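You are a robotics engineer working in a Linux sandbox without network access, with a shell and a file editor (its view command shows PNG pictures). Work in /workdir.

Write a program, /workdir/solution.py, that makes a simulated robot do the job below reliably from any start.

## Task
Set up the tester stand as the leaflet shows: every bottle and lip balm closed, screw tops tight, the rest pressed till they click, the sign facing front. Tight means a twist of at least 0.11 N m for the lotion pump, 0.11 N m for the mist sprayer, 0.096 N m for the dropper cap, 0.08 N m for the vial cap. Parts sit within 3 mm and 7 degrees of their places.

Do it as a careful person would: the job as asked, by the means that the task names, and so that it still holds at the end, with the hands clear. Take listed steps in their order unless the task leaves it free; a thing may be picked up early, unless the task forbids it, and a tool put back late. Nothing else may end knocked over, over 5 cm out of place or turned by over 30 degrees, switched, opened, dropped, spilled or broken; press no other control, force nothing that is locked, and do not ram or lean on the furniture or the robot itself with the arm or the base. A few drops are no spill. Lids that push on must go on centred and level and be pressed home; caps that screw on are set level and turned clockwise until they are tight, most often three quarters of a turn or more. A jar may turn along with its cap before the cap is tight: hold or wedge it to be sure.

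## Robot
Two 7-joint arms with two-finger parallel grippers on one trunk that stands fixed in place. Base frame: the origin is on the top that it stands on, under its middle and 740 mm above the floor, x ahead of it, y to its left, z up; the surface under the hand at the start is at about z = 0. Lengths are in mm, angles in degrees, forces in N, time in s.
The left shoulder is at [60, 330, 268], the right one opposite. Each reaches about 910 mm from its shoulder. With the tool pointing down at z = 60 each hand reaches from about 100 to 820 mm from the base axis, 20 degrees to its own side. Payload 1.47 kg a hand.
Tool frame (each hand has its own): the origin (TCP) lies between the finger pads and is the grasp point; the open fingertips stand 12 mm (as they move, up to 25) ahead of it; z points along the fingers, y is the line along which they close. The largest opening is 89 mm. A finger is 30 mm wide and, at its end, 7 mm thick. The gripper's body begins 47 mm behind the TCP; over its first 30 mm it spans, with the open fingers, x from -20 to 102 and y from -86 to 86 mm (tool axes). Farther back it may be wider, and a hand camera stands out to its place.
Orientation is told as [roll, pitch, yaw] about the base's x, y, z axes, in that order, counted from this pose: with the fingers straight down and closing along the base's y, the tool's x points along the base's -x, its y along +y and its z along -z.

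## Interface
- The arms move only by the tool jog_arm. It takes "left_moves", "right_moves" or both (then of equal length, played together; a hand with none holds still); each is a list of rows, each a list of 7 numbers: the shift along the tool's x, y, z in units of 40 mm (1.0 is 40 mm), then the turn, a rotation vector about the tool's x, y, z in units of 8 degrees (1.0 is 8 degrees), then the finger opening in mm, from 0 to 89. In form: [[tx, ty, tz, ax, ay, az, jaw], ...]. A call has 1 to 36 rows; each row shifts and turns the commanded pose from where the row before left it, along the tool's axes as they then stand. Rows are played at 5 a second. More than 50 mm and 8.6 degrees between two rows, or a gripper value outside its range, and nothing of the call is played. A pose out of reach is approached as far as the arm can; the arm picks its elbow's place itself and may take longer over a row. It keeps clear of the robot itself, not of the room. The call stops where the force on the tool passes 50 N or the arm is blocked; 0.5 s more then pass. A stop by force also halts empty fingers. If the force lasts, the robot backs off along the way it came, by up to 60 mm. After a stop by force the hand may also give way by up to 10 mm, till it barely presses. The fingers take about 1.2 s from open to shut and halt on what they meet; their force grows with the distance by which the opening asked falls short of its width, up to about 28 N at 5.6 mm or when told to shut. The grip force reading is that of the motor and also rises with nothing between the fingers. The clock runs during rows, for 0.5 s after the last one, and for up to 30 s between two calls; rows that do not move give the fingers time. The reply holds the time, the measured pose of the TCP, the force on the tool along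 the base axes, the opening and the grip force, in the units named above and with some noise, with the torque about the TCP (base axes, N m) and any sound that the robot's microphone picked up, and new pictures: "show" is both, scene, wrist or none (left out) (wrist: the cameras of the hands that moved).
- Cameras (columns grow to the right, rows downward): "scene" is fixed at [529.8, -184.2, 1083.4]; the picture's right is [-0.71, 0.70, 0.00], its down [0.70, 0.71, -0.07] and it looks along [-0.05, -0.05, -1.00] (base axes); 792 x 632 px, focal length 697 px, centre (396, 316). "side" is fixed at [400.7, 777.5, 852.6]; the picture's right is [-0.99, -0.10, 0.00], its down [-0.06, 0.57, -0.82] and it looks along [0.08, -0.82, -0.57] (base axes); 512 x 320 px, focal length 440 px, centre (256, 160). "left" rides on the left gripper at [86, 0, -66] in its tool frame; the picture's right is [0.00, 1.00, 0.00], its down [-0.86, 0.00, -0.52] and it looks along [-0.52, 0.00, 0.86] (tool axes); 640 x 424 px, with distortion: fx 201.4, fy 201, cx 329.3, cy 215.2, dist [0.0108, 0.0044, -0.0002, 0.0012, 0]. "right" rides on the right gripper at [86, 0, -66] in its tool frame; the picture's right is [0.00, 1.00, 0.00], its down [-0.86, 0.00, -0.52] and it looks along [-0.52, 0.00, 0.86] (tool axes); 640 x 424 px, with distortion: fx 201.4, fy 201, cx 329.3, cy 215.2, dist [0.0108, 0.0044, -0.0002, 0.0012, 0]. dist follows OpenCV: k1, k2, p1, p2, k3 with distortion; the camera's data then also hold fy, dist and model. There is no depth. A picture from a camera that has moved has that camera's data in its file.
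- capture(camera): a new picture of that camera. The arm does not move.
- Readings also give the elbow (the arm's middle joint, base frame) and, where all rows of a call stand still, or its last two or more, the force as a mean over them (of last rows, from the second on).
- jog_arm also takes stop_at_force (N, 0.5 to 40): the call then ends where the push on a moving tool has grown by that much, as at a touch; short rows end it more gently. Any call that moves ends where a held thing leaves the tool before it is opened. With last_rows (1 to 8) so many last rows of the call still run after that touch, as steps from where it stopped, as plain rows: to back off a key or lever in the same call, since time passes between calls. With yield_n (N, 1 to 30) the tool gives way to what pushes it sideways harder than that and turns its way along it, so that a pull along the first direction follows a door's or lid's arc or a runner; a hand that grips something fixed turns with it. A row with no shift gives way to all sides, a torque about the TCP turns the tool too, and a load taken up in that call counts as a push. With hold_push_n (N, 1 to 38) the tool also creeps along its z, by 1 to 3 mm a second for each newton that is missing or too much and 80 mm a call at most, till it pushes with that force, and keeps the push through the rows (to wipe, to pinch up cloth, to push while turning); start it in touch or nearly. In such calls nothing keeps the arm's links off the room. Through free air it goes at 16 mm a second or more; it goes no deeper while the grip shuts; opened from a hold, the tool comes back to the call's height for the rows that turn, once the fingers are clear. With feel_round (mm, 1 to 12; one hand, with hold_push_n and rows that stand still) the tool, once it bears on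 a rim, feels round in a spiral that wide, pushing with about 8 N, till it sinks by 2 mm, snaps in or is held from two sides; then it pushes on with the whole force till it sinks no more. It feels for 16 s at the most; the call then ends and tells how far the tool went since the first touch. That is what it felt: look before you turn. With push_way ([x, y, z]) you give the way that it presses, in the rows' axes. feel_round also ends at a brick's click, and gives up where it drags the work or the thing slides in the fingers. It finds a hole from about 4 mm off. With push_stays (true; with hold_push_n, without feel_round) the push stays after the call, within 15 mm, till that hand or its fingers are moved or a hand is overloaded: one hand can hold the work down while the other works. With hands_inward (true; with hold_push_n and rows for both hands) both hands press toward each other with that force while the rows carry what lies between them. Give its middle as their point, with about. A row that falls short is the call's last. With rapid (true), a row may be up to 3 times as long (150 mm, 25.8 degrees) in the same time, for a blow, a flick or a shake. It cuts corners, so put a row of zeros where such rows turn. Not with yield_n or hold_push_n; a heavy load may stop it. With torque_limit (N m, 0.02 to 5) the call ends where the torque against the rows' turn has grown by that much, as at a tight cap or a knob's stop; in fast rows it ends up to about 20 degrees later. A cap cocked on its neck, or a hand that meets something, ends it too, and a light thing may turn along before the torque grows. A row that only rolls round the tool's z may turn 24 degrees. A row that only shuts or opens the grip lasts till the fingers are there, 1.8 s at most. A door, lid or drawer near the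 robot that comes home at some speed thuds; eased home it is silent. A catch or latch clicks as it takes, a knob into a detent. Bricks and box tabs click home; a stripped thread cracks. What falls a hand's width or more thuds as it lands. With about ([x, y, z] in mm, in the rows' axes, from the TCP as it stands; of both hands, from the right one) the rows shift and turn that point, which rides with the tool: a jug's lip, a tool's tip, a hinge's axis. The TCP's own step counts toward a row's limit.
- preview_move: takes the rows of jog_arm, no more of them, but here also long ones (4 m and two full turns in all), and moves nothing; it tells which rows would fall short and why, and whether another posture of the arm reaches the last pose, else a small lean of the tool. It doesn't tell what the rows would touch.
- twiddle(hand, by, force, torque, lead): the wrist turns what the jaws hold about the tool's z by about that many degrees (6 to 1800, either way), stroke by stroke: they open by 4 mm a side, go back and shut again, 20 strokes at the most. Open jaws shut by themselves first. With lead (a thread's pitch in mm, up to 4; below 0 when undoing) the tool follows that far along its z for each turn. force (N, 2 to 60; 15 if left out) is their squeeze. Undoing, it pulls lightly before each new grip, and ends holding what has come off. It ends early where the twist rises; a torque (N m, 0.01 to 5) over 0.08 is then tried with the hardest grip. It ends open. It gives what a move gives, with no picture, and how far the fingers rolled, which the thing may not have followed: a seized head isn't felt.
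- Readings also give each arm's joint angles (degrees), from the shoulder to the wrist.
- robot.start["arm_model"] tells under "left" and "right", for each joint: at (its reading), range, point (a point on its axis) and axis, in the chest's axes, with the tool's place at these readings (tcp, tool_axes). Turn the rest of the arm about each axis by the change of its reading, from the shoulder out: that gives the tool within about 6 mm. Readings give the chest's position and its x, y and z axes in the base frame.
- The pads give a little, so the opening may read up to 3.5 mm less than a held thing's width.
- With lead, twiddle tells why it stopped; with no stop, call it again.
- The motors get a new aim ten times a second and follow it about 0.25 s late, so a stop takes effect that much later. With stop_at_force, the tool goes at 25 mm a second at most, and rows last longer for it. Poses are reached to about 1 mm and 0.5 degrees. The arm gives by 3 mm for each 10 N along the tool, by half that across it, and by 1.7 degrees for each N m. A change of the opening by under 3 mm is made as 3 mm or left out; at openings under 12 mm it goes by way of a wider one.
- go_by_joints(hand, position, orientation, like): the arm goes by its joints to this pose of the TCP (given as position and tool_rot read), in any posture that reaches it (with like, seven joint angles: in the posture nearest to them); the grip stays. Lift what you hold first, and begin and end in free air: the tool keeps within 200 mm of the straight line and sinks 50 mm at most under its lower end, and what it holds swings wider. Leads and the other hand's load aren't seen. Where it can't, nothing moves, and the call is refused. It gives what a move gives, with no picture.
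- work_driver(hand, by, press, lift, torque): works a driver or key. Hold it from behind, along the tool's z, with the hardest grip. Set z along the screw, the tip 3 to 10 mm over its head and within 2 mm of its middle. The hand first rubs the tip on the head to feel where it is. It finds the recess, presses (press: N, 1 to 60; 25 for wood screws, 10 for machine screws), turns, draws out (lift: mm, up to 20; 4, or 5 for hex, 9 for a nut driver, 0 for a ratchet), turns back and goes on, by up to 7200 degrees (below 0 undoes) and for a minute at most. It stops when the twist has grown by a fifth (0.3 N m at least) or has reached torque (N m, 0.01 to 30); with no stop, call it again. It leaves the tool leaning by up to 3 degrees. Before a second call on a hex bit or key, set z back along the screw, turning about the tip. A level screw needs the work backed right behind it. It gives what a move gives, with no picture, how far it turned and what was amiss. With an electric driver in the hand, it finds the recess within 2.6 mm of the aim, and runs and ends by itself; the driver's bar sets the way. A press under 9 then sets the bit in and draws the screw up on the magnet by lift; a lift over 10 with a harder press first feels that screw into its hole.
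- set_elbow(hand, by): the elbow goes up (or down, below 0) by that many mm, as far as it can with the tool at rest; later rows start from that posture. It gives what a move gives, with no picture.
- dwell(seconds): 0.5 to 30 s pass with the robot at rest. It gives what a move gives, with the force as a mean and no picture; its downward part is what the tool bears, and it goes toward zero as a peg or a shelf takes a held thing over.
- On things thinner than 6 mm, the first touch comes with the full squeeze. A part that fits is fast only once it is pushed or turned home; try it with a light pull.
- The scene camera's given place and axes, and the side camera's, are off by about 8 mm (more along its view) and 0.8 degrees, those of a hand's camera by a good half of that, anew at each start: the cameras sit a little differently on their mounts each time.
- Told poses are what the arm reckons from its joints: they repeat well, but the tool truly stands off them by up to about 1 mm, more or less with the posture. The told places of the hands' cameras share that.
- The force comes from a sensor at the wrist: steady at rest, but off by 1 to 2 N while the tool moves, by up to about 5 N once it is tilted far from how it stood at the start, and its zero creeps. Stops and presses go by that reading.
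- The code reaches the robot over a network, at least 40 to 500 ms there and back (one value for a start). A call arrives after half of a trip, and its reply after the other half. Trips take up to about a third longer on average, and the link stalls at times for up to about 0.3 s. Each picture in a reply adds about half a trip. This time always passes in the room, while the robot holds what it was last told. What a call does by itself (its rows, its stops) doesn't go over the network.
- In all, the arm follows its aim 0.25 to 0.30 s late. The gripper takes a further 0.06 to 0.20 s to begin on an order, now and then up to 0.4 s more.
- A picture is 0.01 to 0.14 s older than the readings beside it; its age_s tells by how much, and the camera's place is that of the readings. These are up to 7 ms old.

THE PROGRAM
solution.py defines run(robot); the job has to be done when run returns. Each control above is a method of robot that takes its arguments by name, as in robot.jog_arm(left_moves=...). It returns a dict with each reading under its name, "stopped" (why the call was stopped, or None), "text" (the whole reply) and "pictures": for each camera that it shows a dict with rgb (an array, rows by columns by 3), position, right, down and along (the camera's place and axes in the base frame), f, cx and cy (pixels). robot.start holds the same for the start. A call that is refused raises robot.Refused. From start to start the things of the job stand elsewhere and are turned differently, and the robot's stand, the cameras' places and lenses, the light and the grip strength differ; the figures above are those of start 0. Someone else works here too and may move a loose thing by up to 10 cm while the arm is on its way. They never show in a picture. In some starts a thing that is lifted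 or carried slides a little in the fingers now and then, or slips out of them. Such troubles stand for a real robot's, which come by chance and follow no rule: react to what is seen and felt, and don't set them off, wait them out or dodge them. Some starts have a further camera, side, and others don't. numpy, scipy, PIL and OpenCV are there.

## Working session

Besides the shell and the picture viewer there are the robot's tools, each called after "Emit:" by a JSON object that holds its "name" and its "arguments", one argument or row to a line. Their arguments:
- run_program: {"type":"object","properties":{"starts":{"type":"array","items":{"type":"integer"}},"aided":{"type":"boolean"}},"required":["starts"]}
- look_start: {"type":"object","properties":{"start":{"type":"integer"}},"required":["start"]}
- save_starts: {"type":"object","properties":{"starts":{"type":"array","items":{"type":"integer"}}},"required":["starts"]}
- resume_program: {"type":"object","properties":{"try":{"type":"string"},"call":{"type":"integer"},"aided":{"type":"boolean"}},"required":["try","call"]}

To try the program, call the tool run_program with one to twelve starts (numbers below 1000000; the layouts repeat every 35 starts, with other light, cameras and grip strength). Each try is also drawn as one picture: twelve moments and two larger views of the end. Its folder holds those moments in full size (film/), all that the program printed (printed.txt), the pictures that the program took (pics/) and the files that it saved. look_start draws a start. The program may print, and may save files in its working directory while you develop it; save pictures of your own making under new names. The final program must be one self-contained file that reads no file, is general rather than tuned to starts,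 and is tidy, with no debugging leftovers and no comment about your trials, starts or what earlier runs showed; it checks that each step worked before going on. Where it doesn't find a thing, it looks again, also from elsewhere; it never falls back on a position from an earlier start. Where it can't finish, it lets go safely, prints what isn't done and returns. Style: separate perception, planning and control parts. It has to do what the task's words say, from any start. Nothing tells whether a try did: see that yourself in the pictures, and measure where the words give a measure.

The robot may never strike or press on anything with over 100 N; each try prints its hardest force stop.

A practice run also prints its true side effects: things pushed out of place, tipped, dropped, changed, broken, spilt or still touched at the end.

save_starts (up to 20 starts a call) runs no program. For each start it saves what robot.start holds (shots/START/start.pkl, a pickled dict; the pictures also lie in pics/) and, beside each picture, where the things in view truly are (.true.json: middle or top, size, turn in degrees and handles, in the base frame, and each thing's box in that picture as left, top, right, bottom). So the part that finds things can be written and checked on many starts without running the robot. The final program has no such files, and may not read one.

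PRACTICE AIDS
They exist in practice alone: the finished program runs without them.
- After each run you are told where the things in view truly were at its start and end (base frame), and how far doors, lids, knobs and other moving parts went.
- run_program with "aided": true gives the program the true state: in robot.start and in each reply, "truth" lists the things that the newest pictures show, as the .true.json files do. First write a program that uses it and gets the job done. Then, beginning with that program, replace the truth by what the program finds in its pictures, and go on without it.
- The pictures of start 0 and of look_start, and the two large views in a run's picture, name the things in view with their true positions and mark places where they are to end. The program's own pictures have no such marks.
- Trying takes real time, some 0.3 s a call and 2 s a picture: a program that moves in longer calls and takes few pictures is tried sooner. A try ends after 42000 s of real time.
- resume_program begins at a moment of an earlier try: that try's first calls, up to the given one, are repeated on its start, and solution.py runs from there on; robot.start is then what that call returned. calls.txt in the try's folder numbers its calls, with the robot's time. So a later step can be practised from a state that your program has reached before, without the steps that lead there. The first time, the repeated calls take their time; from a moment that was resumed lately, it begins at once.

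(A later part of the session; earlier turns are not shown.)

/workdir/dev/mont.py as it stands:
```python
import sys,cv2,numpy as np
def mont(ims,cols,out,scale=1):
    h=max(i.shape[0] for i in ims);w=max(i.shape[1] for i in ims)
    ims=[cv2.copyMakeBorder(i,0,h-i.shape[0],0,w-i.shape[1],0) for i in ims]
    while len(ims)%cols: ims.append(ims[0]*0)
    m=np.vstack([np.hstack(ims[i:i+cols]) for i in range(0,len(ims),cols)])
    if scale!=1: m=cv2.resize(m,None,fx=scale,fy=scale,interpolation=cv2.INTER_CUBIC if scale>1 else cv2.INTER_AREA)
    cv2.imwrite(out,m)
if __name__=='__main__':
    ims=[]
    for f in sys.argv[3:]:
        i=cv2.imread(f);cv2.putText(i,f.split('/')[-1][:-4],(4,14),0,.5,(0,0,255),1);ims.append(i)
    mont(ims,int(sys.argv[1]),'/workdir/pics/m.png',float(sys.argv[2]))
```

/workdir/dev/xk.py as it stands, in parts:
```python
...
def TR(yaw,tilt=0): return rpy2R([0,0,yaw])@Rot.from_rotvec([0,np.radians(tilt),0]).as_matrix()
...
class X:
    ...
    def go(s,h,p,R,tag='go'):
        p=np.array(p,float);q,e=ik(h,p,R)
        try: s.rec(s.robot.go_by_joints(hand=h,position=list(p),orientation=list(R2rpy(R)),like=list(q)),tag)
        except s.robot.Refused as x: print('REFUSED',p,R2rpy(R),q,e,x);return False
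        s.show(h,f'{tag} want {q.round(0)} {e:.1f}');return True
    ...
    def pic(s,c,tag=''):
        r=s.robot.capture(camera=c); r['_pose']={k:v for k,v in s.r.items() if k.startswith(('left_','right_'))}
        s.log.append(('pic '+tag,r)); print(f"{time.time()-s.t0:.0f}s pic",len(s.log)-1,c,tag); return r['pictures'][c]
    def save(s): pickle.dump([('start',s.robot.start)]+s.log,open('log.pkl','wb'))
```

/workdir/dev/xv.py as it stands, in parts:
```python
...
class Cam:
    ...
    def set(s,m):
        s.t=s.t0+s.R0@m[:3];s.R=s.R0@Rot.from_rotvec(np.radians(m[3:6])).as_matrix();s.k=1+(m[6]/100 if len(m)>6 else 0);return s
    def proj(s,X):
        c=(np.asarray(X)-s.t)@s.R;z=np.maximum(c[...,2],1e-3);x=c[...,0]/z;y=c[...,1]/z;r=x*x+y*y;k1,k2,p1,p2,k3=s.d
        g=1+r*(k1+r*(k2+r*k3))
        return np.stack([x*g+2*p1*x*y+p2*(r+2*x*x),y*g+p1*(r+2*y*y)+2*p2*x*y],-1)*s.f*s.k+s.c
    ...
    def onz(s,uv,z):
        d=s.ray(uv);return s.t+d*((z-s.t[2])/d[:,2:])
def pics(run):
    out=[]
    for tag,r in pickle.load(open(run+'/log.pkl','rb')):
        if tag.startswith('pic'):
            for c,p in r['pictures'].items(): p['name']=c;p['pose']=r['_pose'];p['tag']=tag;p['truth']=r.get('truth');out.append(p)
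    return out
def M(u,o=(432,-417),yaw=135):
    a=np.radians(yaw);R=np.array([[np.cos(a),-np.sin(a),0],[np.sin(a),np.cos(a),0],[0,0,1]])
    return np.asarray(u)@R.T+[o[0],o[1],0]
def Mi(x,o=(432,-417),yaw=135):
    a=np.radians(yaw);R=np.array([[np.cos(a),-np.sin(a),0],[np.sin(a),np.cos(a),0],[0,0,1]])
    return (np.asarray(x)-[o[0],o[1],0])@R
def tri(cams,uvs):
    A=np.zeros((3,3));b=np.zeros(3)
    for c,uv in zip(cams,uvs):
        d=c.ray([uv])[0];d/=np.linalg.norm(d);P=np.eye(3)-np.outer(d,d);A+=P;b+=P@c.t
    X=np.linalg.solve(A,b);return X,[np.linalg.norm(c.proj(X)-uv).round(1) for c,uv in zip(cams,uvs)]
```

```bash
cd /workdir; echo $PYTHONPATH; python3 dev/t1.py
```

```text
0 right [ 461.  -459.4  296. ]; 1 right [ 450.3 -428.4  270.7]; 2 right [ 490.7 -528.5  261. ]; 3 right [ 400. -408.  261.]; 4 right [ 561.6 -277.8  265.3]; 5 right [ 605.2 -244.6  165.9]; 6 right [ 555.3 -294.7  265.7]; 7 right [ 595.3 -255.8  193.2]; 8 right [ 710.9 -440.3  235.8]; 9 right [ 711.  -561.4  235.8]; 10 right [ 561.8 -361.6  265.5]; 11 right [ 411.6 -211.2  265.9]; 12 left [ 267.8 -162.1  264.6]; 13 left [ 283.  -151.3  135.2]; 14 left [ 405.8 -152.   135.4]; 15 left [339.5 -78.2 115.2]; 16 left [340.  -77.3 215.6]; 17 left [ 410.4 -291.9  215.6]; 18 left [ 260.3 -192.   215.6]; 19 left [ 260.3 -191.6  215.1]; 20 left [ 260.3 -191.6  215.1]; 21 left [ 260.4 -191.7  215.3]; 22 left [ 260.4 -191.6  215.2]; 23 scene [ 529.8 -184.2 1083.4]; 24 side [400.7 777.5 852.6]; 
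 right [ 0.27 -4.73 -8.06 -0.43 -0.11 -0.01  0.64] 3690 0.5482961153674942 1.358475741730758

 left [ 3.74  1.76  1.17 -0.25 -0.23 -0.56  0.21] 1014 13.519813337264761 13.347636646945787
```

```bash
cd /workdir; cat > dev/t2.py <<'E'
from xv import *
P=pics('runs/004_start0');C=[Cam(p) for p in P]
def q(i,x,y):
    ox,oy={5:(0,0),6:(960,0),8:(0,636),10:(960,636),13:(0,0),14:(960,0),15:(0,636),17:(960,636),18:(0,1272)}[i]
    return i,np.array([(x-ox+.5)/1.5-.5,(y-oy+.5)/1.5-.5])
O={'lfR':[q(5,235,274),q(6,1292,268),q(10,1393,995)],'lfL':[q(5,759,273),q(6,1619,268),q(8,366,765)],
'ufR':[q(5,257,392),q(6,1283,347),q(10,1452,1008)],'ufL':[q(5,738,392),q(6,1628,347),q(8,366,873)],
'ubL':[q(6,1624,461),q(8,389,990)],'ubR':[q(8,45,990),q(10,1547,1008)],
'l4':[q(5,331,327),q(6,1342,308),q(10,1421,961)],'l3':[q(5,439,328),q(6,1416,308),q(8,107,817),q(10,1416,900)],
'l2':[q(5,548,328),q(6,1491,308),q(8,205,819),q(10,1411,822)],'l1':[q(5,659,328),q(6,1566,308),q(8,302,821),q(10,1404,716)],
'u4':[q(6,1324,387),q(8,28,918),q(10,1486,981)],'u3':[q(6,1401,387),q(8,121,919),q(10,1490,920)],'u2':[q(6,1484,387),q(8,218,919),q(10,1496,833)],'u1':[q(6,1574,387),q(8,319,920),q(10,1506,701)],
'r1':[q(5,826,294),q(6,1673,293),q(8,453,800)],'r2':[q(6,1748,293),q(8,544,801)],'r3':[q(5,769,384),q(6,1668,371),q(8,459,897)],'r4':[q(5,863,384),q(6,1740,371),q(8,536,897)],'r5':[q(6,1814,371),q(8,614,898)],
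'pA':[q(6,1164,520),q(10,1562,1085)],'pC':[q(6,1003,497),q(10,1538,1137)],'pD':[q(5,57,400),q(6,1108,382)],
}
def res(m):
    for c in C:c.set(m)
    out=[]
    for k,v in O.items():
        X,_=tri([C[i] for i,_ in v],[u for _,u in v])
        out+=[C[i].proj(X)-u for i,u in v]
    return np.r_[np.concatenate(out),m/[4,4,4,.5,.5,.5]*.5]
m=least_squares(res,np.zeros(6),loss='soft_l1').x;print(m);res(m)
for k,v in O.items():
    X,e=tri([C[i] for i,_ in v],[u for _,u in v]);print(k,Mi(X).round(1),np.array(e))
print('mat',Mi(C[6].onz([q(6,1006,135)[1],q(6,1913,133)[1]],8)),Mi(C[8].onz([q(8,650,1016)[1]],8)))
print('slot',Mi(C[8].onz([q(8,95,970)[1],q(8,330,970)[1],q(8,96,980)[1],q(8,331,980)[1]],52)))
for c in C: c.set(np.zeros(6))
O={'pC':[q(14,1811,472),q(17,1506,1086),q(18,507,1496)],'pD':[q(13,494,178),q(14,1597,348),q(15,793,717),q(17,1425,1021),q(18,390,1436)],'matFR':[q(13,581,478),q(14,1244,419),q(15,180,925),q(18,128,1531)],'matBR':[q(17,1541,1061),q(18,571,1535)]}
for k,v in O.items():
    X,e=tri([C[i] for i,_ in v],[u for _,u in v]);print(k,Mi(X).round(1),np.array(e))
E
python3 dev/t2.py
```

```text
[  0.21   2.99 -10.83   0.81   0.2   -0.11]
lfR [ 129.4 -191.5   31.6] [0.3 0.7 0.5]
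lfL [-135.5 -192.5   28.1] [1.9 1.6 1. ]
ufR [ 127.9 -131.6   52.7] [0.3 0.7 0.6]
ufL [-132.  -133.2   52.4] [1.3 0.9 0.7]
ubL [-132.   -43.9   54.1] [0.7 0.6]
ubR [130.1 -41.   50.9] [0.2 0.1]
l4 [  89.9 -160.5   31.7] [0.2 0.1 0.2]
l3 [  29.5 -161.2   33. ] [0.5 0.5 0.6 0.3]
l2 [ -30.6 -161.6   33.9] [0.2 0.4 0.6 0.2]
l1 [ -91.  -161.7   34. ] [0.6 0.5 0.2 0.3]
u4 [  99.  -100.4   50.2] [0.2 0.5 0.3]
u3 [  39.4 -100.9   51.5] [0.1 0.2 0. ]
u2 [ -24.6 -101.2   51.4] [0.5 0.4 0.9]
u1 [ -93.6 -101.3   51.9] [1.2 0.5 2.4]
r1 [-186.6 -174.    18.1] [2.2 0.9 0.6]
r2 [-247.4 -173.4   17.7] [0.3 0.4]
r3 [-187.  -106.7   17.7] [1.2 0.6 0.3]
r4 [-247.4 -107.2   17.7] [1.4 0.4 0.6]
r5 [-307.8 -106.6   17.8] [0.7 0.7]
pA [174.4 -34.4 102.4] [0.2 0.1]
pC [316.  -27.3  67.7] [0.5 0.2]
pD [295.3 -95.1  19.5] [0.1 0.1]
mat [[ 362.54 -297.41    8.  ]
 [-367.11 -301.16    8.  ]] [[-374.03   22.89    8.  ]]
slot [[ 81.71 -60.    52.  ]
 [-89.57 -60.19  52.  ]
 [ 86.77 -51.04  52.  ]
 [-87.86 -50.99  52.  ]]
pC [316.2 -31.6  62.5] [1.5 0.7 0.5]
pD [293.1 -97.6  13.8] [6.2 1.5 2.5 1.5 1.7]
matFR [ 357.4 -300.9    2.1] [1.1 1.2 0.4 1.1]
matBR [358.5  18.3   1.4] [0.6 0.9]
```

```bash
cd /workdir; cat >> dev/xv.py <<'E'
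def snap(cam,X,T,reach,minc=6):
    uv=cam.proj(X);t=cam.proj(X+T*.1)-uv;n=np.c_[-t[:,1],t[:,0]];n/=np.linalg.norm(n,axis=1)[:,None]+1e-9
    if not hasattr(cam,'fl'): cam.fl=cv2.GaussianBlur(cam.rgb.astype(np.float32),(0,0),.6)
    s=np.arange(-reach-1,reach+1.01,.5)
    G=(uv[:,None]+n[:,None]*s[:,None]).astype(np.float32)
    pr=cv2.remap(cam.fl,G[...,0],G[...,1],cv2.INTER_CUBIC,borderMode=cv2.BORDER_REPLICATE)
    g=np.linalg.norm(pr[:,2:]-pr[:,:-2],axis=2);s=s[1:-1]
    pk=(g[:,1:-1]>=g[:,:-2])&(g[:,1:-1]>g[:,2:])
    sc=np.where(pk,g[:,1:-1]*np.exp(-.5*(s[1:-1]/reach)**2),0);k=sc.argmax(1)+1;i=np.arange(len(k))
    a,b,c=g[i,k-1],g[i,k],g[i,k+1]
    off=s[k]+.25*(a-c)/np.minimum(a-2*b+c,-1e-6)
    h,w=cam.rgb.shape[:2]
    ok=(sc.max(1)>0)&(b>minc)&(uv[:,0]>4)&(uv[:,0]<w-5)&(uv[:,1]>4)&(uv[:,1]<h-5)&((X-cam.t)@cam.R[:,2]>10)
    dark=pr.max(2).min(1)<getattr(cam,'darklim',0)
    return uv+n*off[:,None],n,ok&~dark,b
def circ(c,r,n=40):
    a=np.arange(n)*2*np.pi/n
    return np.c_[np.cos(a)*r,np.sin(a)*r,0*a]+c,np.c_[-np.sin(a),np.cos(a),0*a]
def seg(a,b,n=20):
    a=np.array(a,float);b=np.array(b,float);t=(np.arange(n)+.5)/n*.9+.05
    return a+np.outer(t,b-a),np.tile((b-a)/np.linalg.norm(b-a),(n,1))
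def rect(u0,u1,v0,v1,z,n=8,m=None):
    m=m or n
    return [seg([u0,v0,z],[u1,v0,z],n),seg([u1,v0,z],[u1,v1,z],m),seg([u1,v1,z],[u0,v1,z],n),seg([u0,v1,z],[u0,v0,z],m)]
def draw(cam,X,img=None,sc=3,col=(0,0,255)):
    if img is None: img=cv2.resize(cam.rgb[:,:,::-1],None,fx=sc,fy=sc,interpolation=cv2.INTER_CUBIC)
    for u in (cam.proj(X)+.5)*sc-.5:
        if abs(u).max()<5000: cv2.circle(img,tuple(np.round(u).astype(int).tolist()),1,col,-1)
    return img
E
cat > solution.py <<'E'
import sys; sys.path.insert(0,'/workdir/dev')
from xv import *
def run(robot):
    x=X(robot)
    sg=[t for t in robot.start['truth'] if t['name']=='header sign'][0]['centre']
    W=lambda *u:M(u,sg)
    x.go('left',[330,150,330],TR(90))
    x.go('right',[450,-450,330],TR(100))
    for p,R in [(W(0,-100,170),TR(100,20)),(W(0,-140,150),TR(45,30)),(W(0,-160,150),TR(45,0)),(W(0,-110,150),TR(135,0)),(W(40,-110,150),TR(135,30)),(W(0,-110,150),TR(180,10)),(W(0,-120,150),TR(225,0)),(W(0,-60,170),TR(225,20)),(W(0,-110,150),TR(270,10)),(W(-40,-110,150),TR(315,30)),
                (W(-200,-120,170),TR(315,30)),(W(-200,-120,170),TR(225,20)),(W(-200,-120,170),TR(135,0)),(W(230,-100,170),TR(225,20)),(W(230,-100,170),TR(135,20))]:
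        if x.go('right',p,R): x.pic('right')
    x.go('right',[450,-450,330],TR(135))
    for p,R in [(W(130,-160,170),TR(135,0)),(W(120,-160,170),TR(45,0)),(W(100,-160,170),TR(315,30)),(W(100,-160,170),TR(225,10)),(W(250,-130,150),TR(225,0)),(W(250,-130,150),TR(135,0)),(W(250,-130,150),TR(45,0)),(W(250,-130,150),TR(315,30))]:
        if x.go('left',p,R): x.pic('left')
    x.pic('scene'); x.pic('side')
    x.save()
E
```

```text
(no output)
```

Emit:
{"name": "run_program", "arguments": {
  "starts": [1,6],
  "aided": true
}}

```text
start 1: the program ran to its end; ended at 64 s after 50 calls; force stops 0; side effects: none; picture: runs/005_start1/film.png
truly, at the start (base frame, mm): lotion bottle middle [572.0, -481.0, 53.0], turned 48.0 degrees; mist bottle middle [605.0, -541.0, 48.0], turned 135.0 degrees; serum bottle middle [647.0, -583.0, 40.0], turned 135.0 degrees; scent vial middle [668.0, -475.0, 40.0], turned 114.0 degrees; lip balm tube middle [549.0, -530.0, 38.0], turned -104.0 degrees; lip balm tube middle [714.0, -407.0, 38.0], turned -67.0 degrees; lip balm tube middle [703.0, -564.0, 38.0], turned 72.0 degrees; lip balm tube middle [553.0, -609.0, 8.0], turned -46.0 degrees; header sign middle [396.0, -382.0, 63.0], turned 135.0 degrees; lotion pump middle [385.0, -3.0, 22.0], turned -147.0 degrees; wide clear cover middle [417.0, -101.0, 22.0], turned 180.0 degrees; mist sprayer middle [239.0, -182.0, 60.0], turned 135.0 degrees; slim clear cover middle [295.0, 59.0, 11.0], turned 150.0 degrees; dropper cap middle [112.0, -154.0, 12.0], turned -102.0 degrees; roller insert middle [165.0, -122.0, 15.0], turned -119.0 degrees; vial cap middle [166.0, -6.0, 11.0], turned 112.0 degrees
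truly, at the end (base frame, mm): lotion bottle middle [572.0, -481.0, 53.0], turned 48.0 degrees; mist bottle middle [605.0, -541.0, 48.0], turned 135.0 degrees; serum bottle middle [647.0, -583.0, 40.0], turned 135.0 degrees; scent vial middle [668.0, -475.0, 40.0], turned 114.0 degrees; lip balm tube middle [549.0, -530.0, 38.0], turned -104.0 degrees; lip balm tube middle [714.0, -407.0, 38.0], turned -67.0 degrees; lip balm tube middle [703.0, -564.0, 38.0], turned 72.0 degrees; lip balm tube middle [553.0, -609.0, 8.0], turned -46.0 degrees; header sign middle [396.0, -382.0, 63.0], turned 135.0 degrees; lotion pump middle [385.0, -3.0, 22.0], turned -147.0 degrees; wide clear cover middle [417.0, -101.0, 22.0], turned 180.0 degrees; mist sprayer middle [239.0, -182.0, 60.0], turned 135.0 degrees; slim clear cover middle [295.0, 59.0, 11.0], turned 150.0 degrees; dropper cap middle [112.0, -154.0, 12.0], turned -102.0 degrees; roller insert middle [165.0, -122.0, 15.0], turned -119.0 degrees; vial cap middle [166.0, -6.0, 11.0], turned 112.0 degrees
4, 0.01] w 88.7 0.0 None
32s pic 27 right 
33s t=36.3 go want [ 35. -47.  -0. 171.   6.  36. -14.] 0.0 right [304.1, -148.3, 170.0] [0.0, 19.9, -135.0] q [34.9, -46.2, 0.2, 171.0, 6.0, 35.7, -14.2] F [0.7, -0.8, -0.4] M [0.11, 0.09, 0.05] w 88.7 0.0 None
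34s pic 29 right 
36s t=39.7 go want [ 49. -28.   0. 155. -24.  58. 108.] 0.0 right [304.0, -148.8, 170.3] [0.2, 20.1, 135.0] q [49.7, -28.1, -0.2, 154.5, -23.9, 57.8, 108.3] F [-0.6, -0.3, -0.6] M [0.01, -0.11, 0.03] w 88.7 0.0 None
37s pic 31 right 
39s t=42.5 go want [-17. -14.  -0. 115.  -0.  79.  28.] 0.0 right [449.5, -450.4, 330.2] [0.0, -0.1, 135.1] q [-16.6, -13.8, -0.5, 114.6, 0.0, 79.3, 27.8] F [0.0, 0.0, 0.1] M [-0.01, -0.01, 0.0] w 88.7 0.2 None
41s t=44.7 go want [55. 32. -0. 82.  0. 66. 10.] 0.0 left [417.4, -177.3, 169.2] [-0.1, -0.2, 135.0] q [54.1, 32.5, 1.1, 81.8, -0.7, 65.9, 10.2] F [0.4, -0.1, -0.2] M [-0.01, 0.06, 0.0] w 88.7 0.0 None
42s pic 34 left 
44s t=47.6 go want [ 55.  34.   0.  79.  -0.  67. -80.] 0.0 left [424.3, -183.8, 169.8] [0.2, 0.1, 45.0] q [54.4, 34.5, 0.3, 78.7, 0.0, 67.0, -80.4] F [0.0, -0.4, -0.2] M [0.06, -0.01, 0.0] w 88.7 0.1 None
45s pic 36 left 
REFUSED [ 438.43 -198.15  170.  ] [  0.  30. -45.] [  51.58   65.04    4.56   27.54    0.28  116.94 -169.94] 80.76285219145304 it found no way there; nothing moved
48s t=52.4 go want [ 58.  41.  -0.  67. -10.  74. 106.] 0.0 left [438.4, -197.5, 169.4] [0.1, 10.2, -134.9] q [58.5, 41.3, -1.1, 67.7, -9.7, 73.5, 105.7] F [-0.1, -0.3, -0.3] M [0.05, -0.03, 0.0] w 88.7 0.2 None
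49s pic 38 left 
50s t=54.5 go want [ 60.  12.  -0. 115.   0.  53. 105.] 0.0 left [311.2, -112.8, 149.9] [0.2, -0.1, -135.0] q [56.8, 12.3, 3.8, 115.2, -1.0, 52.3, 106.2] F [0.0, 0.2, -0.8] M [-0.01, -0.02, 0.0] w 88.7 0.0 None
51s pic 40 left 
53s t=57.3 go want [ 60.  12.  -0. 115.   0.  53.  15.] 0.0 left [311.4, -113.9, 149.9] [0.0, -0.1, 134.8] q [57.7, 12.6, 2.9, 114.8, -0.8, 52.8, 15.8] F [0.1, 0.1, -0.2] M [-0.01, 0.01, 0.01] w 88.7 0.1 None
54s pic 42 left 
56s t=60.2 go want [ 60.  12.   0. 115.  -0.  53. -75.] 0.0 left [311.2, -113.5, 149.8] [0.0, -0.1, 44.9] q [55.6, 12.5, 5.2, 114.9, -1.6, 52.7, -73.5] F [-0.5, -0.3, 0.2] M [0.06, -0.07, 0.01] w 88.7 0.0 None
57s pic 44 left 
59s t=63.2 go want [  57.   37.    0.   77.    6.   95. -169.] 0.0 left [311.0, -113.5, 150.3] [0.0, 30.2, -45.1] q [54.2, 37.4, 4.6, 76.7, 4.0, 95.4, -167.2] F [0.4, -0.4, 0.0] M [0.08, 0.05, 0.0] w 88.7 0.0 None
59s pic 46 left 
60s pic 47 scene 
61s pic 48 side

start 6: the program ran to its end; ended at 69 s after 49 calls; force stops 0; side effects: none; picture: runs/005_start6/film.png
truly, at the start (base frame, mm): lotion bottle middle [590.0, -527.0, 53.0], turned 135.0 degrees; mist bottle middle [640.0, -576.0, 48.0], turned 135.0 degrees; serum bottle middle [686.0, -635.0, 40.0], turned 148.0 degrees; scent vial middle [512.0, -175.0, 40.0], turned 5.0 degrees; lip balm tube middle [794.0, -483.0, 38.0], turned 51.0 degrees; lip balm tube middle [496.0, -561.0, 8.0], turned 130.0 degrees; lip balm tube middle [442.0, -499.0, 8.0], turned 132.0 degrees; lip balm tube middle [619.0, -274.0, 38.0], turned 169.0 degrees; header sign middle [431.0, -417.0, 63.0], turned 135.0 degrees; lotion pump middle [243.0, -18.0, 13.0], turned 131.0 degrees; wide clear cover middle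 [467.0, -66.0, 22.0], turned 116.0 degrees; mist sprayer middle [274.0, -218.0, 60.0], turned 135.0 degrees; slim clear cover middle [399.0, -167.0, 19.0], turned 62.0 degrees; dropper cap middle [248.0, -59.0, 11.0], turned 120.0 degrees; roller insert middle [175.0, -97.0, 8.0], turned 92.0 degrees; vial cap middle [229.0, -287.0, 11.0], turned 88.0 degrees
truly, at the end (base frame, mm): lotion bottle middle [590.0, -527.0, 53.0], turned 135.0 degrees; mist bottle middle [640.0, -576.0, 48.0], turned 135.0 degrees; serum bottle middle [686.0, -635.0, 40.0], turned 148.0 degrees; scent vial middle [512.0, -175.0, 40.0], turned 5.0 degrees; lip balm tube middle [794.0, -483.0, 38.0], turned 51.0 degrees; lip balm tube middle [496.0, -561.0, 8.0], turned 130.0 degrees; lip balm tube middle [442.0, -499.0, 8.0], turned 132.0 degrees; lip balm tube middle [619.0, -274.0, 38.0], turned 169.0 degrees; header sign middle [431.0, -417.0, 63.0], turned 135.0 degrees; lotion pump middle [243.0, -18.0, 13.0], turned 131.0 degrees; wide clear cover middle [467.0, -66.0, 22.0], turned 116.0 degrees; mist sprayer middle [274.0, -218.0, 60.0], turned 135.0 degrees; slim clear cover middle [399.0, -167.0, 19.0], turned 62.0 degrees; dropper cap middle [248.0, -59.0, 11.0], turned 120.0 degrees; roller insert middle [175.0, -97.0, 8.0], turned 92.0 degrees; vial cap middle [229.0, -287.0, 11.0], turned 88.0 degrees
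w 88.8 0.0 None
33s pic 25 right 
35s t=38.1 go want [ 25. -42.  -0. 169.  12.  35. -29.] 0.0 right [338.8, -183.6, 169.9] [0.1, 20.1, -134.8] q [25.2, -42.2, -0.7, 168.7, 11.2, 35.0, -28.7] F [0.3, -0.5, -0.1] M [0.07, 0.04, 0.03] w 88.8 0.1 None
36s pic 27 right 
38s t=42.0 go want [ 40. -28.   0. 155. -25.  54. 100.] 0.0 right [338.7, -183.8, 170.2] [-0.1, 20.1, 135.2] q [37.2, -28.7, 2.4, 155.7, -23.8, 53.2, 98.5] F [-0.2, 0.0, -0.8] M [-0.03, -0.06, 0.01] w 88.8 0.0 None
39s pic 29 right 
41s t=44.9 go want [-17. -14.  -0. 115.  -0.  79.  28.] 0.0 right [449.6, -450.3, 330.1] [0.0, -0.1, 135.0] q [-17.4, -13.7, 0.2, 114.5, 0.1, 79.3, 27.7] F [-0.1, -0.1, -0.1] M [0.01, -0.01, 0.0] w 88.8 0.1 None
43s t=47.4 go want [54. 44. -0. 62.  0. 73.  9.] 0.0 left [451.7, -212.1, 169.8] [-0.1, 0.1, 135.1] q [53.9, 44.3, 0.5, 62.5, -0.5, 73.2, 9.5] F [-0.3, 0.4, -0.1] M [-0.04, -0.03, 0.0] w 88.8 0.0 None
43s pic 32 left 
45s t=50.5 go want [ 54.  48.   0.  57.  -0.  76. -81.] 0.0 left [459.3, -219.3, 170.3] [0.0, 0.0, 44.9] q [53.2, 47.7, 1.4, 56.6, -1.1, 75.7, -80.6] F [0.0, 0.5, 0.1] M [-0.07, -0.01, 0.0] w 88.8 0.1 None
47s pic 34 left 
REFUSED [ 473.43 -233.15  170.  ] [  0.  30. -45.] [  51.55   71.69    4.81   16.92   -0.68  120.87 -170.02] 127.55368250017351 it found no way there; nothing moved
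50s t=55.8 go want [ 57.  63.  -0.  30. -10.  89. 102.] 0.0 left [473.4, -233.5, 170.4] [0.0, 10.2, -135.1] q [58.0, 64.0, -2.9, 27.9, -7.4, 90.3, 101.6] F [-0.3, 0.0, 0.1] M [-0.02, -0.05, 0.0] w 88.8 0.0 None
51s pic 36 left 
53s t=58.6 go want [ 59.  21.  -0. 103.   0.  56. 104.] 0.0 left [345.6, -147.8, 150.3] [0.0, 0.2, -135.1] q [57.4, 20.9, 2.0, 102.9, -1.0, 56.3, 104.8] F [-0.1, 0.0, -0.3] M [0.0, -0.02, -0.01] w 88.8 0.0 None
54s pic 38 left 
56s t=61.8 go want [ 59.  21.  -0. 103.   0.  56.  14.] 0.0 left [346.3, -148.8, 149.8] [-0.1, -0.2, 134.9] q [56.7, 21.2, 2.8, 102.5, -1.2, 56.5, 14.9] F [0.1, 0.0, 0.2] M [-0.01, 0.02, -0.01] w 88.8 0.1 None
57s pic 40 left 
59s t=65.0 go want [ 59.  21.   0. 103.  -0.  56. -76.] 0.0 left [345.7, -147.9, 150.1] [-0.1, -0.1, 45.1] q [56.7, 20.7, 2.8, 103.2, -1.3, 56.0, -74.9] F [-0.1, -0.2, 0.1] M [0.02, -0.02, 0.0] w 88.8 0.1 None
60s pic 42 left 
62s t=68.2 go want [  56.   51.    0.   54.    6.  105. -169.] 0.0 left [346.2, -148.8, 150.0] [-0.1, 30.0, -44.9] q [54.7, 51.1, 3.4, 53.4, 3.8, 104.9, -167.4] F [-0.3, -0.5, -0.1] M [0.06, -0.03, -0.06] w 88.8 0.1 None
63s pic 44 left 
63s pic 45 scene 
64s pic 46 side
```

```bash
cd /workdir; cat > dev/t3.py <<'E'
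from xv import *
import sys
G0=dict(W=130,vf=-191,vm=-131.5,vb=-42,z1=32,z2=52,lv=-161,lr=9.5,uv=-101,u1=-93,u2=-24,u3=39.5,u4=99,r1=21.5,r2=18.5,r3=15.5,r4=12,l0=0,lp=60,tv0=-187,tv1=-177,tw=14,
 sw=86,s0=-60,s1=-51,m0=-367,m1=360,mf=-299,mb=21,mz=8)
def stand(g):
    E={}
    for i in range(4):
        u=g['l0']+(i-1.5)*g['lp']
        E[f'l{i}']=[circ([u,g['lv'],g['z1']],g['lr'],24)]
        E[f'u{i}']=[circ([g[f'u{i+1}'],g['uv'],g['z2']],g[f'r{i+1}'],32)]
        E[f't{i}']=rect(u-g['tw'],u+g['tw'],g['tv0'],g['tv1'],g['z1'],8,4)
    W=g['W']
    E['low']=[seg([-W,g['vf'],g['z1']],[W,g['vf'],g['z1']]),seg([-W,g['vf'],g['z1']],[-W,g['vm'],g['z1']],8),seg([W,g['vf'],g['z1']],[W,g['vm'],g['z1']],8)]
    E['up']=rect(-W,W,g['vm'],g['vb'],g['z2'],20,10)
    E['slot']=rect(-g['sw'],g['sw'],g['s0'],g['s1'],g['z2'],20,2)
    E['mat']=rect(g['m0'],g['m1'],g['mf'],g['mb'],g['mz'],30,20)
    X=np.concatenate([x for v in E.values() for x,t in v]);T=np.concatenate([t for v in E.values() for x,t in v])
    return X,T,np.concatenate([[k]*len(x) for k,v in E.items() for x,t in v])
def fit(run,o,m0,show=None):
    P=[p for p in pics(run) if p['name'] in('left','right') and p['position'][2]<290];C=[Cam(p) for p in P]
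    for c in C:c.darklim=30
    keys=[k for k in G0 if k not in('mz',)]
    x=np.r_[m0,np.zeros(7),0,0,0,np.zeros(len(keys))];x0=x.copy();sig=np.r_[[5,5,10,.5,.5,.5,.5]*2,3,3,1,np.ones(len(keys))*3];x0[:14]=0
    def setup(x):
        g=dict(G0);g.update({k:G0[k]+d for k,d in zip(keys,x[17:])})
        for c,p in zip(C,P): c.set(x[:7] if p['name']=='right' else x[7:14])
        X,T,N=stand(g);oo=np.array(o)+x[14:16]
        return M(X,oo,135+x[16]),M(T,(0,0),135+x[16]),N,g
    for it,reach in enumerate((14,10,8,6,5,4,3,2.5,2,2)):
        X,T,N,g=setup(x);S=[snap(c,X,T,reach) for c in C]
        def res(x):
            X=setup(x)[0]
            return np.concatenate([((c.proj(X[ok])-t[ok])*n[ok]).sum(1) for c,(t,n,ok,b) in zip(C,S)]+[(x-x0)/sig*(3 if it>3 else np.r_[np.ones(17),np.ones(len(keys))*30])])
        x=least_squares(res,x,loss='cauchy',f_scale=max(.5,reach/4),max_nfev=8,x_scale=sig).x
    X,T,N,g=setup(x);print(run,x[:7],x[7:14],x[14:17]);print({k:round(float(v),1) for k,v in g.items()})
    for c,p,(t,n,ok,b) in zip(C,P,S):
        r=((c.proj(X)-t)*n).sum(1)[ok]; print(p['name'][0],ok.sum(),np.median(abs(r)).round(2),end='; ')
    print()
    if show: mont([draw(C[i],X,sc=2) for i in show],2,'pics/m.png')
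    pickle.dump((x,g),open(run+'/cal.pkl','wb'))
if __name__=='__main__':
    fit('runs/004_start0',(432,-417),[0,3,-9,.8,.2,-.1,0])
    fit('runs/005_start1',(396,-382),np.zeros(7))
    fit('runs/005_start6',(431,-417),np.zeros(7),[1,6])
E
time python3 dev/t3.py
```

```text
runs/004_start0 [ 0.84 -4.28 -9.34 -0.34 -0.29  0.04  1.15] [ 3.    2.89 -1.9  -0.39 -0.1  -0.57  0.04] [ 0.86  1.58 -0.05]
{'W': 130.4, 'vf': -192.6, 'vm': -132.3, 'vb': -42.0, 'z1': 28.8, 'z2': 48.7, 'lv': -161.0, 'lr': 9.3, 'uv': -100.8, 'u1': -92.0, 'u2': -24.2, 'u3': 39.8, 'u4': 98.1, 'r1': 21.2, 'r2': 18.1, 'r3': 14.9, 'r4': 11.3, 'l0': -0.1, 'lp': 60.1, 'tv0': -192.6, 'tv1': -178.4, 'tw': 14.1, 'sw': 84.4, 's0': -60.2, 's1': -60.2, 'm0': -359.2, 'm1': 359.6, 'mf': -296.0, 'mb': 21.9, 'mz': 8.0}
r 27 0.21; r 0 nan; r 24 0.85; r 492 0.34; r 416 0.46; r 502 0.31; r 480 0.21; r 432 0.42; r 547 0.28; r 482 0.2; r 106 0.62; l 362 0.34; l 57 0.91; l 24 0.19; l 21 0.73; l 26 0.43; l 148 0.51; l 27 0.29; l 27 0.42; l 27 0.43; l 27 0.43; l 27 0.42; 
runs/005_start1 [-3.    2.09  3.39  0.08 -0.01 -0.09 -0.22] [-1.36  0.88  4.82 -0.15  0.11  0.29  0.52] [ 1.58  2.29 -0.02]
{'W': 130.2, 'vf': -192.7, 'vm': -132.5, 'vb': -42.1, 'z1': 29.8, 'z2': 49.4, 'lv': -160.9, 'lr': 9.4, 'uv': -100.8, 'u1': -91.6, 'u2': -23.8, 'u3': 40.0, 'u4': 98.0, 'r1': 21.1, 'r2': 18.2, 'r3': 15.0, 'r4': 11.4, 'l0': 0.1, 'lp': 60.0, 'tv0': -178.8, 'tv1': -178.8, 'tw': 14.0, 'sw': 86.5, 's0': -60.3, 's1': -60.3, 'm0': -359.4, 'm1': 358.9, 'mf': -296.8, 'mb': 21.4, 'mz': 8.0}
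r 458 0.24; r 436 0.22; r 470 0.35; r 486 0.22; r 490 0.19; r 506 0.26; r 480 0.3; r 497 0.18; r 497 0.28; r 475 0.2; r 385 0.2; r 492 0.24; r 527 0.21; r 429 0.33; r 246 0.27; l 269 0.29; l 458 0.38; l 495 0.35; l 300 0.4; l 53 0.39; l 346 0.31; l 132 0.41; 
runs/005_start6 [-1.26  1.12  2.87  0.22  0.15  0.51  0.23] [-3.05  0.42  3.45 -0.06  0.48 -0.79  0.01] [3.06 1.79 0.13]
{'W': 130.1, 'vf': -192.4, 'vm': -132.3, 'vb': -42.1, 'z1': 29.3, 'z2': 48.9, 'lv': -160.5, 'lr': 9.3, 'uv': -100.5, 'u1': -91.4, 'u2': -23.7, 'u3': 40.0, 'u4': 98.0, 'r1': 21.0, 'r2': 18.1, 'r3': 14.9, 'r4': 11.3, 'l0': 0.2, 'lp': 59.9, 'tv0': -178.4, 'tv1': -178.4, 'tw': 14.1, 'sw': 86.3, 's0': -60.2, 's1': -60.2, 'm0': -358.8, 'm1': 357.6, 'mf': -296.0, 'mb': 21.0, 'mz': 8.0}
r 496 0.2; r 471 0.2; r 493 0.3; r 472 0.21; r 494 0.16; r 503 0.22; r 479 0.29; r 495 0.17; r 495 0.26; r 487 0.18; r 505 0.25; r 526 0.25; r 439 0.25; r 248 0.34; l 270 0.43; l 453 0.6; l 494 0.47; l 305 0.42; l 53 0.34; l 339 0.47; l 106 0.46; 
numpy/_core/fromnumeric.py:3860: RuntimeWarning: Mean of empty slice.
  return _methods._mean(a, axis=axis, dtype=dtype,
numpy/_core/_methods.py:144: RuntimeWarning: invalid value encountered in scalar divide
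  ret = ret.dtype.type(ret / rcount)

real	0m25.565s
user	0m43.610s
sys	0m0.439s
```

View /workdir/pics/m.png

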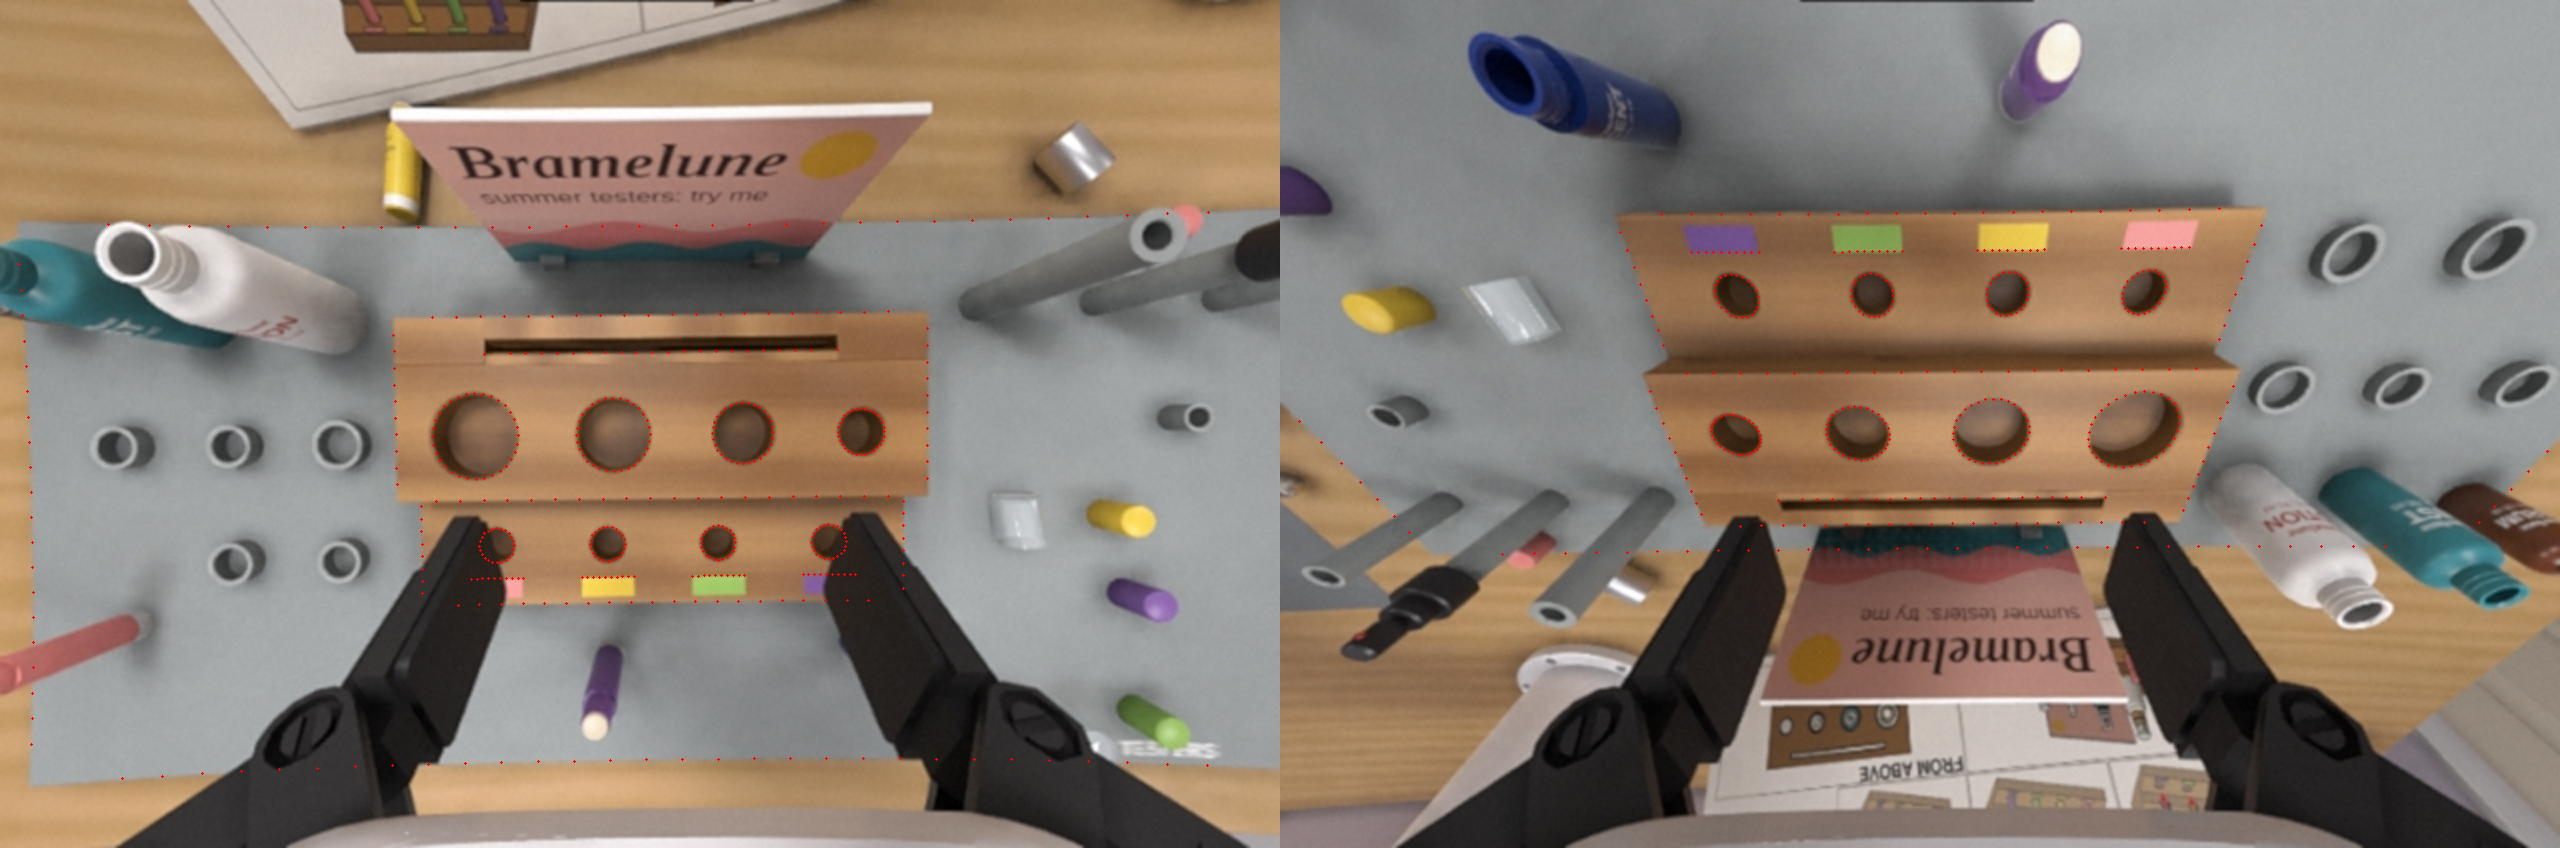

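```bash
cd /workdir; python3 - <<'E'
s=open('dev/xv.py').read()
s=s.replace("s.k=1+(m[6]/100 if len(m)>6 else 0);return s","s.k=1+(m[6]/100 if len(m)>6 else 0)\n        if len(m)>7: s.c=np.array([s.p['cx'],s.p['cy']])+m[7:9]; s.d=np.array(s.p.get('dist',np.zeros(5)))+np.array([m[9],0,0,0,0])/100\n        return s")
open('dev/xv.py','w').write(s)
E
cat > dev/t3.py <<'E'
from xv import *
import sys,warnings;warnings.simplefilter('ignore')
G0=dict(W=130,vf=-75,vm=-15,vb=75,z1=30,z2=50,lv=-43,lr=9.3,uv=17,u1=-92,u2=-24,u3=40,u4=98,r1=21,r2=18,r3=15,r4=11.3,lp=60,tv0=-71,tv1=-61,tw=14,
 sw=86,s0=57,s1=63.5,m0=-360,m1=360,mf=-180,mb=140,mz=8,
 Au=174,Av=84,Az=98,Ar=9,Ai=5,Cu=315,Cv=88,Cz=64,Cr=8,Ci=5,Du=294,Dv=22,Dz=18,Dr=8,Di=5.5,
 ru=-187,rp=60,rv0=-56,rv1=11,rz=16,rr=12.5,ri=9.5,gv=120,gz=118,gw=85,gt=2)
def stand(g):
    E={}
    for i in range(4):
        u=(i-1.5)*g['lp']
        E[f'l{i}']=[circ([u,g['lv'],g['z1']],g['lr'],24)]
        E[f'u{i}']=[circ([g[f'u{i+1}'],g['uv'],g['z2']],g[f'r{i+1}'],32)]
        E[f't{i}']=rect(u-g['tw'],u+g['tw'],g['tv0'],g['tv1'],g['z1'],8,4)
    W=g['W']
    E['low']=[seg([-W,g['vf'],g['z1']],[W,g['vf'],g['z1']]),seg([-W,g['vf'],g['z1']],[-W,g['vm'],g['z1']],8),seg([W,g['vf'],g['z1']],[W,g['vm'],g['z1']],8)]
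    E['up']=rect(-W,W,g['vm'],g['vb'],g['z2'],20,10)
    E['slot']=rect(-g['sw'],g['sw'],g['s0'],g['s1'],g['z2'],20,2)
    E['sign']=rect(-g['gw'],g['gw'],g['gv']-g['gt'],g['gv']+g['gt'],g['gz'],20,2)
    E['mat']=rect(g['m0'],g['m1'],g['mf'],g['mb'],g['mz'],30,20)
    for k in 'ACD': E[k]=[circ([g[k+'u'],g[k+'v'],g[k+'z']],g[k+'i'],12)]
    E['rings']=[circ([g['ru']-i*g['rp'],g[v],g['rz']],g[r],10) for i,v in((0,'rv0'),(1,'rv0'),(1,'rv1'),(2,'rv1')) for r in('rr','ri')]
    X=np.concatenate([x for v in E.values() for x,t in v]);T=np.concatenate([t for v in E.values() for x,t in v])
    return X,T,np.concatenate([[k]*len(x) for k,v in E.items() for x,t in v])
def fit(run,o,show=None):
    P=[p for p in pics(run) if p['name'] in('left','right') and p['position'][2]<290];C=[Cam(p) for p in P]
    for c in C:c.darklim=30
    keys=[k for k in G0 if k not in('mz',)];xo=pickle.load(open(run+'/cal.pkl','rb'))[0]
    o=M([0,-117.3,0],o)[:2]+xo[14:16]
    x=np.r_[xo[:7],0,0,0,xo[7:14],0,0,0,0,0,0,np.zeros(len(keys))];x0=x*0;sig=np.r_[[5,5,10,.5,.5,.5,1,3,3,1]*2,3,3,1,np.ones(len(keys))*3]
    for k in('vf','vb','W'): sig[23+keys.index(k)]=.05
    def setup(x):
        g=dict(G0);g.update({k:G0[k]+d for k,d in zip(keys,x[23:])})
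        for c,p in zip(C,P): c.set(x[:10] if p['name']=='right' else x[10:20])
        X,T,N=stand(g);oo=np.array(o)+x[20:22]
        return M(X,oo,135+x[22]),M(T,(0,0),135+x[22]),N,g
    for it,reach in enumerate((3,3,3,2.5,2,2,1.5)):
        X,T,N,g=setup(x);S=[snap(c,X,T,reach) for c in C]
        def res(x):
            X=setup(x)[0]
            return np.concatenate([((c.proj(X[ok])-t[ok])*n[ok]).sum(1) for c,(t,n,ok,b) in zip(C,S)]+[(x-x0)/sig])
        x=least_squares(res,x,loss='cauchy',f_scale=max(.4,reach/4),max_nfev=6,x_scale=sig).x
    X,T,N,g=setup(x);print(run,x[:10],x[10:20],o+x[20:22],x[22]);print({k:round(float(v),1) for k,v in g.items()})
    for c,p,(t,n,ok,b) in zip(C,P,S):
        r=((c.proj(X)-t)*n).sum(1)[ok]; print(p['name'][0],ok.sum(),np.median(abs(r)).round(2),end='; ')
    print()
    if show: mont([draw(C[i],X,sc=3)[:900] for i in show],1,'pics/m.png')
    pickle.dump((x[:10],x[10:20],o+x[20:22],135+x[22]),open(run+'/cal2.pkl','wb'))
if __name__=='__main__':
    fit('runs/004_start0',(432,-417))
    fit('runs/005_start1',(396,-382))
    fit('runs/005_start6',(431,-417),[1])
E
time python3 dev/t3.py
```

```text
runs/004_start0 [-0.6  -4.66 -7.21 -0.09 -0.26  0.09  0.35 -1.15 -1.5  -0.18] [ 3.46  2.83 -0.72  0.21 -0.03 -0.5  -0.48  1.1  -2.36  0.15] [ 515.55 -332.75] -0.05045811213565274
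{'W': 130.1, 'vf': -75.5, 'vm': -15.3, 'vb': 75.0, 'z1': 29.1, 'z2': 49.0, 'lv': -44.0, 'lr': 9.4, 'uv': 16.2, 'u1': -91.9, 'u2': -23.9, 'u3': 39.8, 'u4': 97.9, 'r1': 21.2, 'r2': 18.1, 'r3': 14.9, 'r4': 11.3, 'lp': 60.1, 'tv0': -71.6, 'tv1': -61.4, 'tw': 14.1, 'sw': 86.1, 's0': 56.7, 's1': 64.2, 'm0': -359.5, 'm1': 359.4, 'mf': -179.0, 'mb': 138.7, 'mz': 8.0, 'Au': 173.1, 'Av': 83.8, 'Az': 98.8, 'Ar': 9.0, 'Ai': 4.6, 'Cu': 318.3, 'Cv': 89.8, 'Cz': 65.5, 'Cr': 8.0, 'Ci': 5.5, 'Du': 295.3, 'Dv': 21.5, 'Dz': 19.9, 'Dr': 8.0, 'Di': 5.7, 'ru': -185.8, 'rp': 59.5, 'rv0': -55.2, 'rv1': 11.4, 'rz': 14.1, 'rr': 9.5, 'ri': 9.6, 'gv': 119.1, 'gz': 117.4, 'gw': 84.5, 'gt': 2.0}
r 71 0.2; r 0 nan; r 24 0.66; r 657 0.33; r 499 0.37; r 613 0.3; r 612 0.29; r 556 0.46; r 675 0.27; r 562 0.19; r 126 0.42; l 390 0.38; l 74 0.37; l 48 0.32; l 30 0.59; l 45 0.23; l 171 0.35; l 44 0.22; l 43 0.24; l 46 0.23; l 46 0.24; l 46 0.24; 
runs/005_start1 [-3.25  1.81  3.63  0.13 -0.02 -0.07 -0.35 -0.28 -0.46  0.02] [-2.74  0.4   4.84  0.02  0.11  0.29  0.33 -1.37 -1.11  0.22] [ 480.38 -296.9 ] -0.027692486709473677
{'W': 130.2, 'vf': -75.6, 'vm': -15.4, 'vb': 75.0, 'z1': 29.8, 'z2': 49.4, 'lv': -43.8, 'lr': 9.4, 'uv': 16.3, 'u1': -91.6, 'u2': -23.9, 'u3': 39.9, 'u4': 97.9, 'r1': 21.1, 'r2': 18.2, 'r3': 15.0, 'r4': 11.3, 'lp': 60.0, 'tv0': -71.9, 'tv1': -61.7, 'tw': 14.2, 'sw': 86.3, 's0': 56.7, 's1': 64.3, 'm0': -359.5, 'm1': 359.0, 'mf': -179.7, 'mb': 138.6, 'mz': 8.0, 'Au': 175.1, 'Av': 82.7, 'Az': 97.9, 'Ar': 9.0, 'Ai': 5.0, 'Cu': 318.4, 'Cv': 89.5, 'Cz': 65.7, 'Cr': 8.0, 'Ci': 5.5, 'Du': 295.4, 'Dv': 21.2, 'Dz': 19.9, 'Dr': 8.0, 'Di': 5.4, 'ru': -185.3, 'rp': 60.2, 'rv0': -55.6, 'rv1': 11.2, 'rz': 14.2, 'rr': 10.0, 'ri': 10.0, 'gv': 119.5, 'gz': 117.8, 'gw': 84.8, 'gt': 1.9}
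r 591 0.25; r 592 0.22; r 554 0.35; r 555 0.19; r 551 0.21; r 558 0.22; r 619 0.29; r 641 0.21; r 574 0.33; r 548 0.23; r 483 0.23; r 595 0.24; r 658 0.2; r 462 0.34; r 278 0.27; l 297 0.4; l 528 0.3; l 593 0.3; l 345 0.39; l 57 0.26; l 370 0.31; l 146 0.37; 
runs/005_start6 [-1.68  0.76  3.55  0.31  0.14  0.52 -0.05 -0.5  -0.65 -0.02] [-2.83 -0.19  5.19  0.04  0.53 -0.78 -0.28  0.39 -0.93 -0.5 ] [ 516.55 -332.18] 0.11187306113299365
{'W': 130.1, 'vf': -75.3, 'vm': -15.2, 'vb': 75.0, 'z1': 29.3, 'z2': 48.9, 'lv': -43.4, 'lr': 9.3, 'uv': 16.5, 'u1': -91.6, 'u2': -23.9, 'u3': 40.0, 'u4': 97.8, 'r1': 21.0, 'r2': 18.0, 'r3': 14.9, 'r4': 11.3, 'lp': 60.0, 'tv0': -71.6, 'tv1': -61.4, 'tw': 14.2, 'sw': 86.1, 's0': 56.8, 's1': 64.1, 'm0': -358.9, 'm1': 357.4, 'mf': -179.0, 'mb': 138.2, 'mz': 8.0, 'Au': 174.5, 'Av': 82.6, 'Az': 96.8, 'Ar': 9.0, 'Ai': 4.0, 'Cu': 316.9, 'Cv': 89.6, 'Cz': 65.3, 'Cr': 8.0, 'Ci': 4.7, 'Du': 294.4, 'Dv': 21.6, 'Dz': 19.5, 'Dr': 8.0, 'Di': 5.2, 'ru': -185.2, 'rp': 60.1, 'rv0': -55.3, 'rv1': 11.8, 'rz': 15.4, 'rr': 9.0, 'ri': 9.0, 'gv': 119.8, 'gz': 116.9, 'gw': 84.9, 'gt': 2.0}
r 613 0.14; r 611 0.15; r 554 0.25; r 543 0.16; r 551 0.16; r 554 0.2; r 634 0.26; r 637 0.17; r 574 0.23; r 564 0.18; r 603 0.19; r 653 0.2; r 469 0.23; r 281 0.32; l 297 0.48; l 511 0.44; l 593 0.45; l 343 0.38; l 64 0.24; l 360 0.45; l 105 0.47; 
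real	0m31.645s
user	0m46.181s
sys	0m0.457s
```

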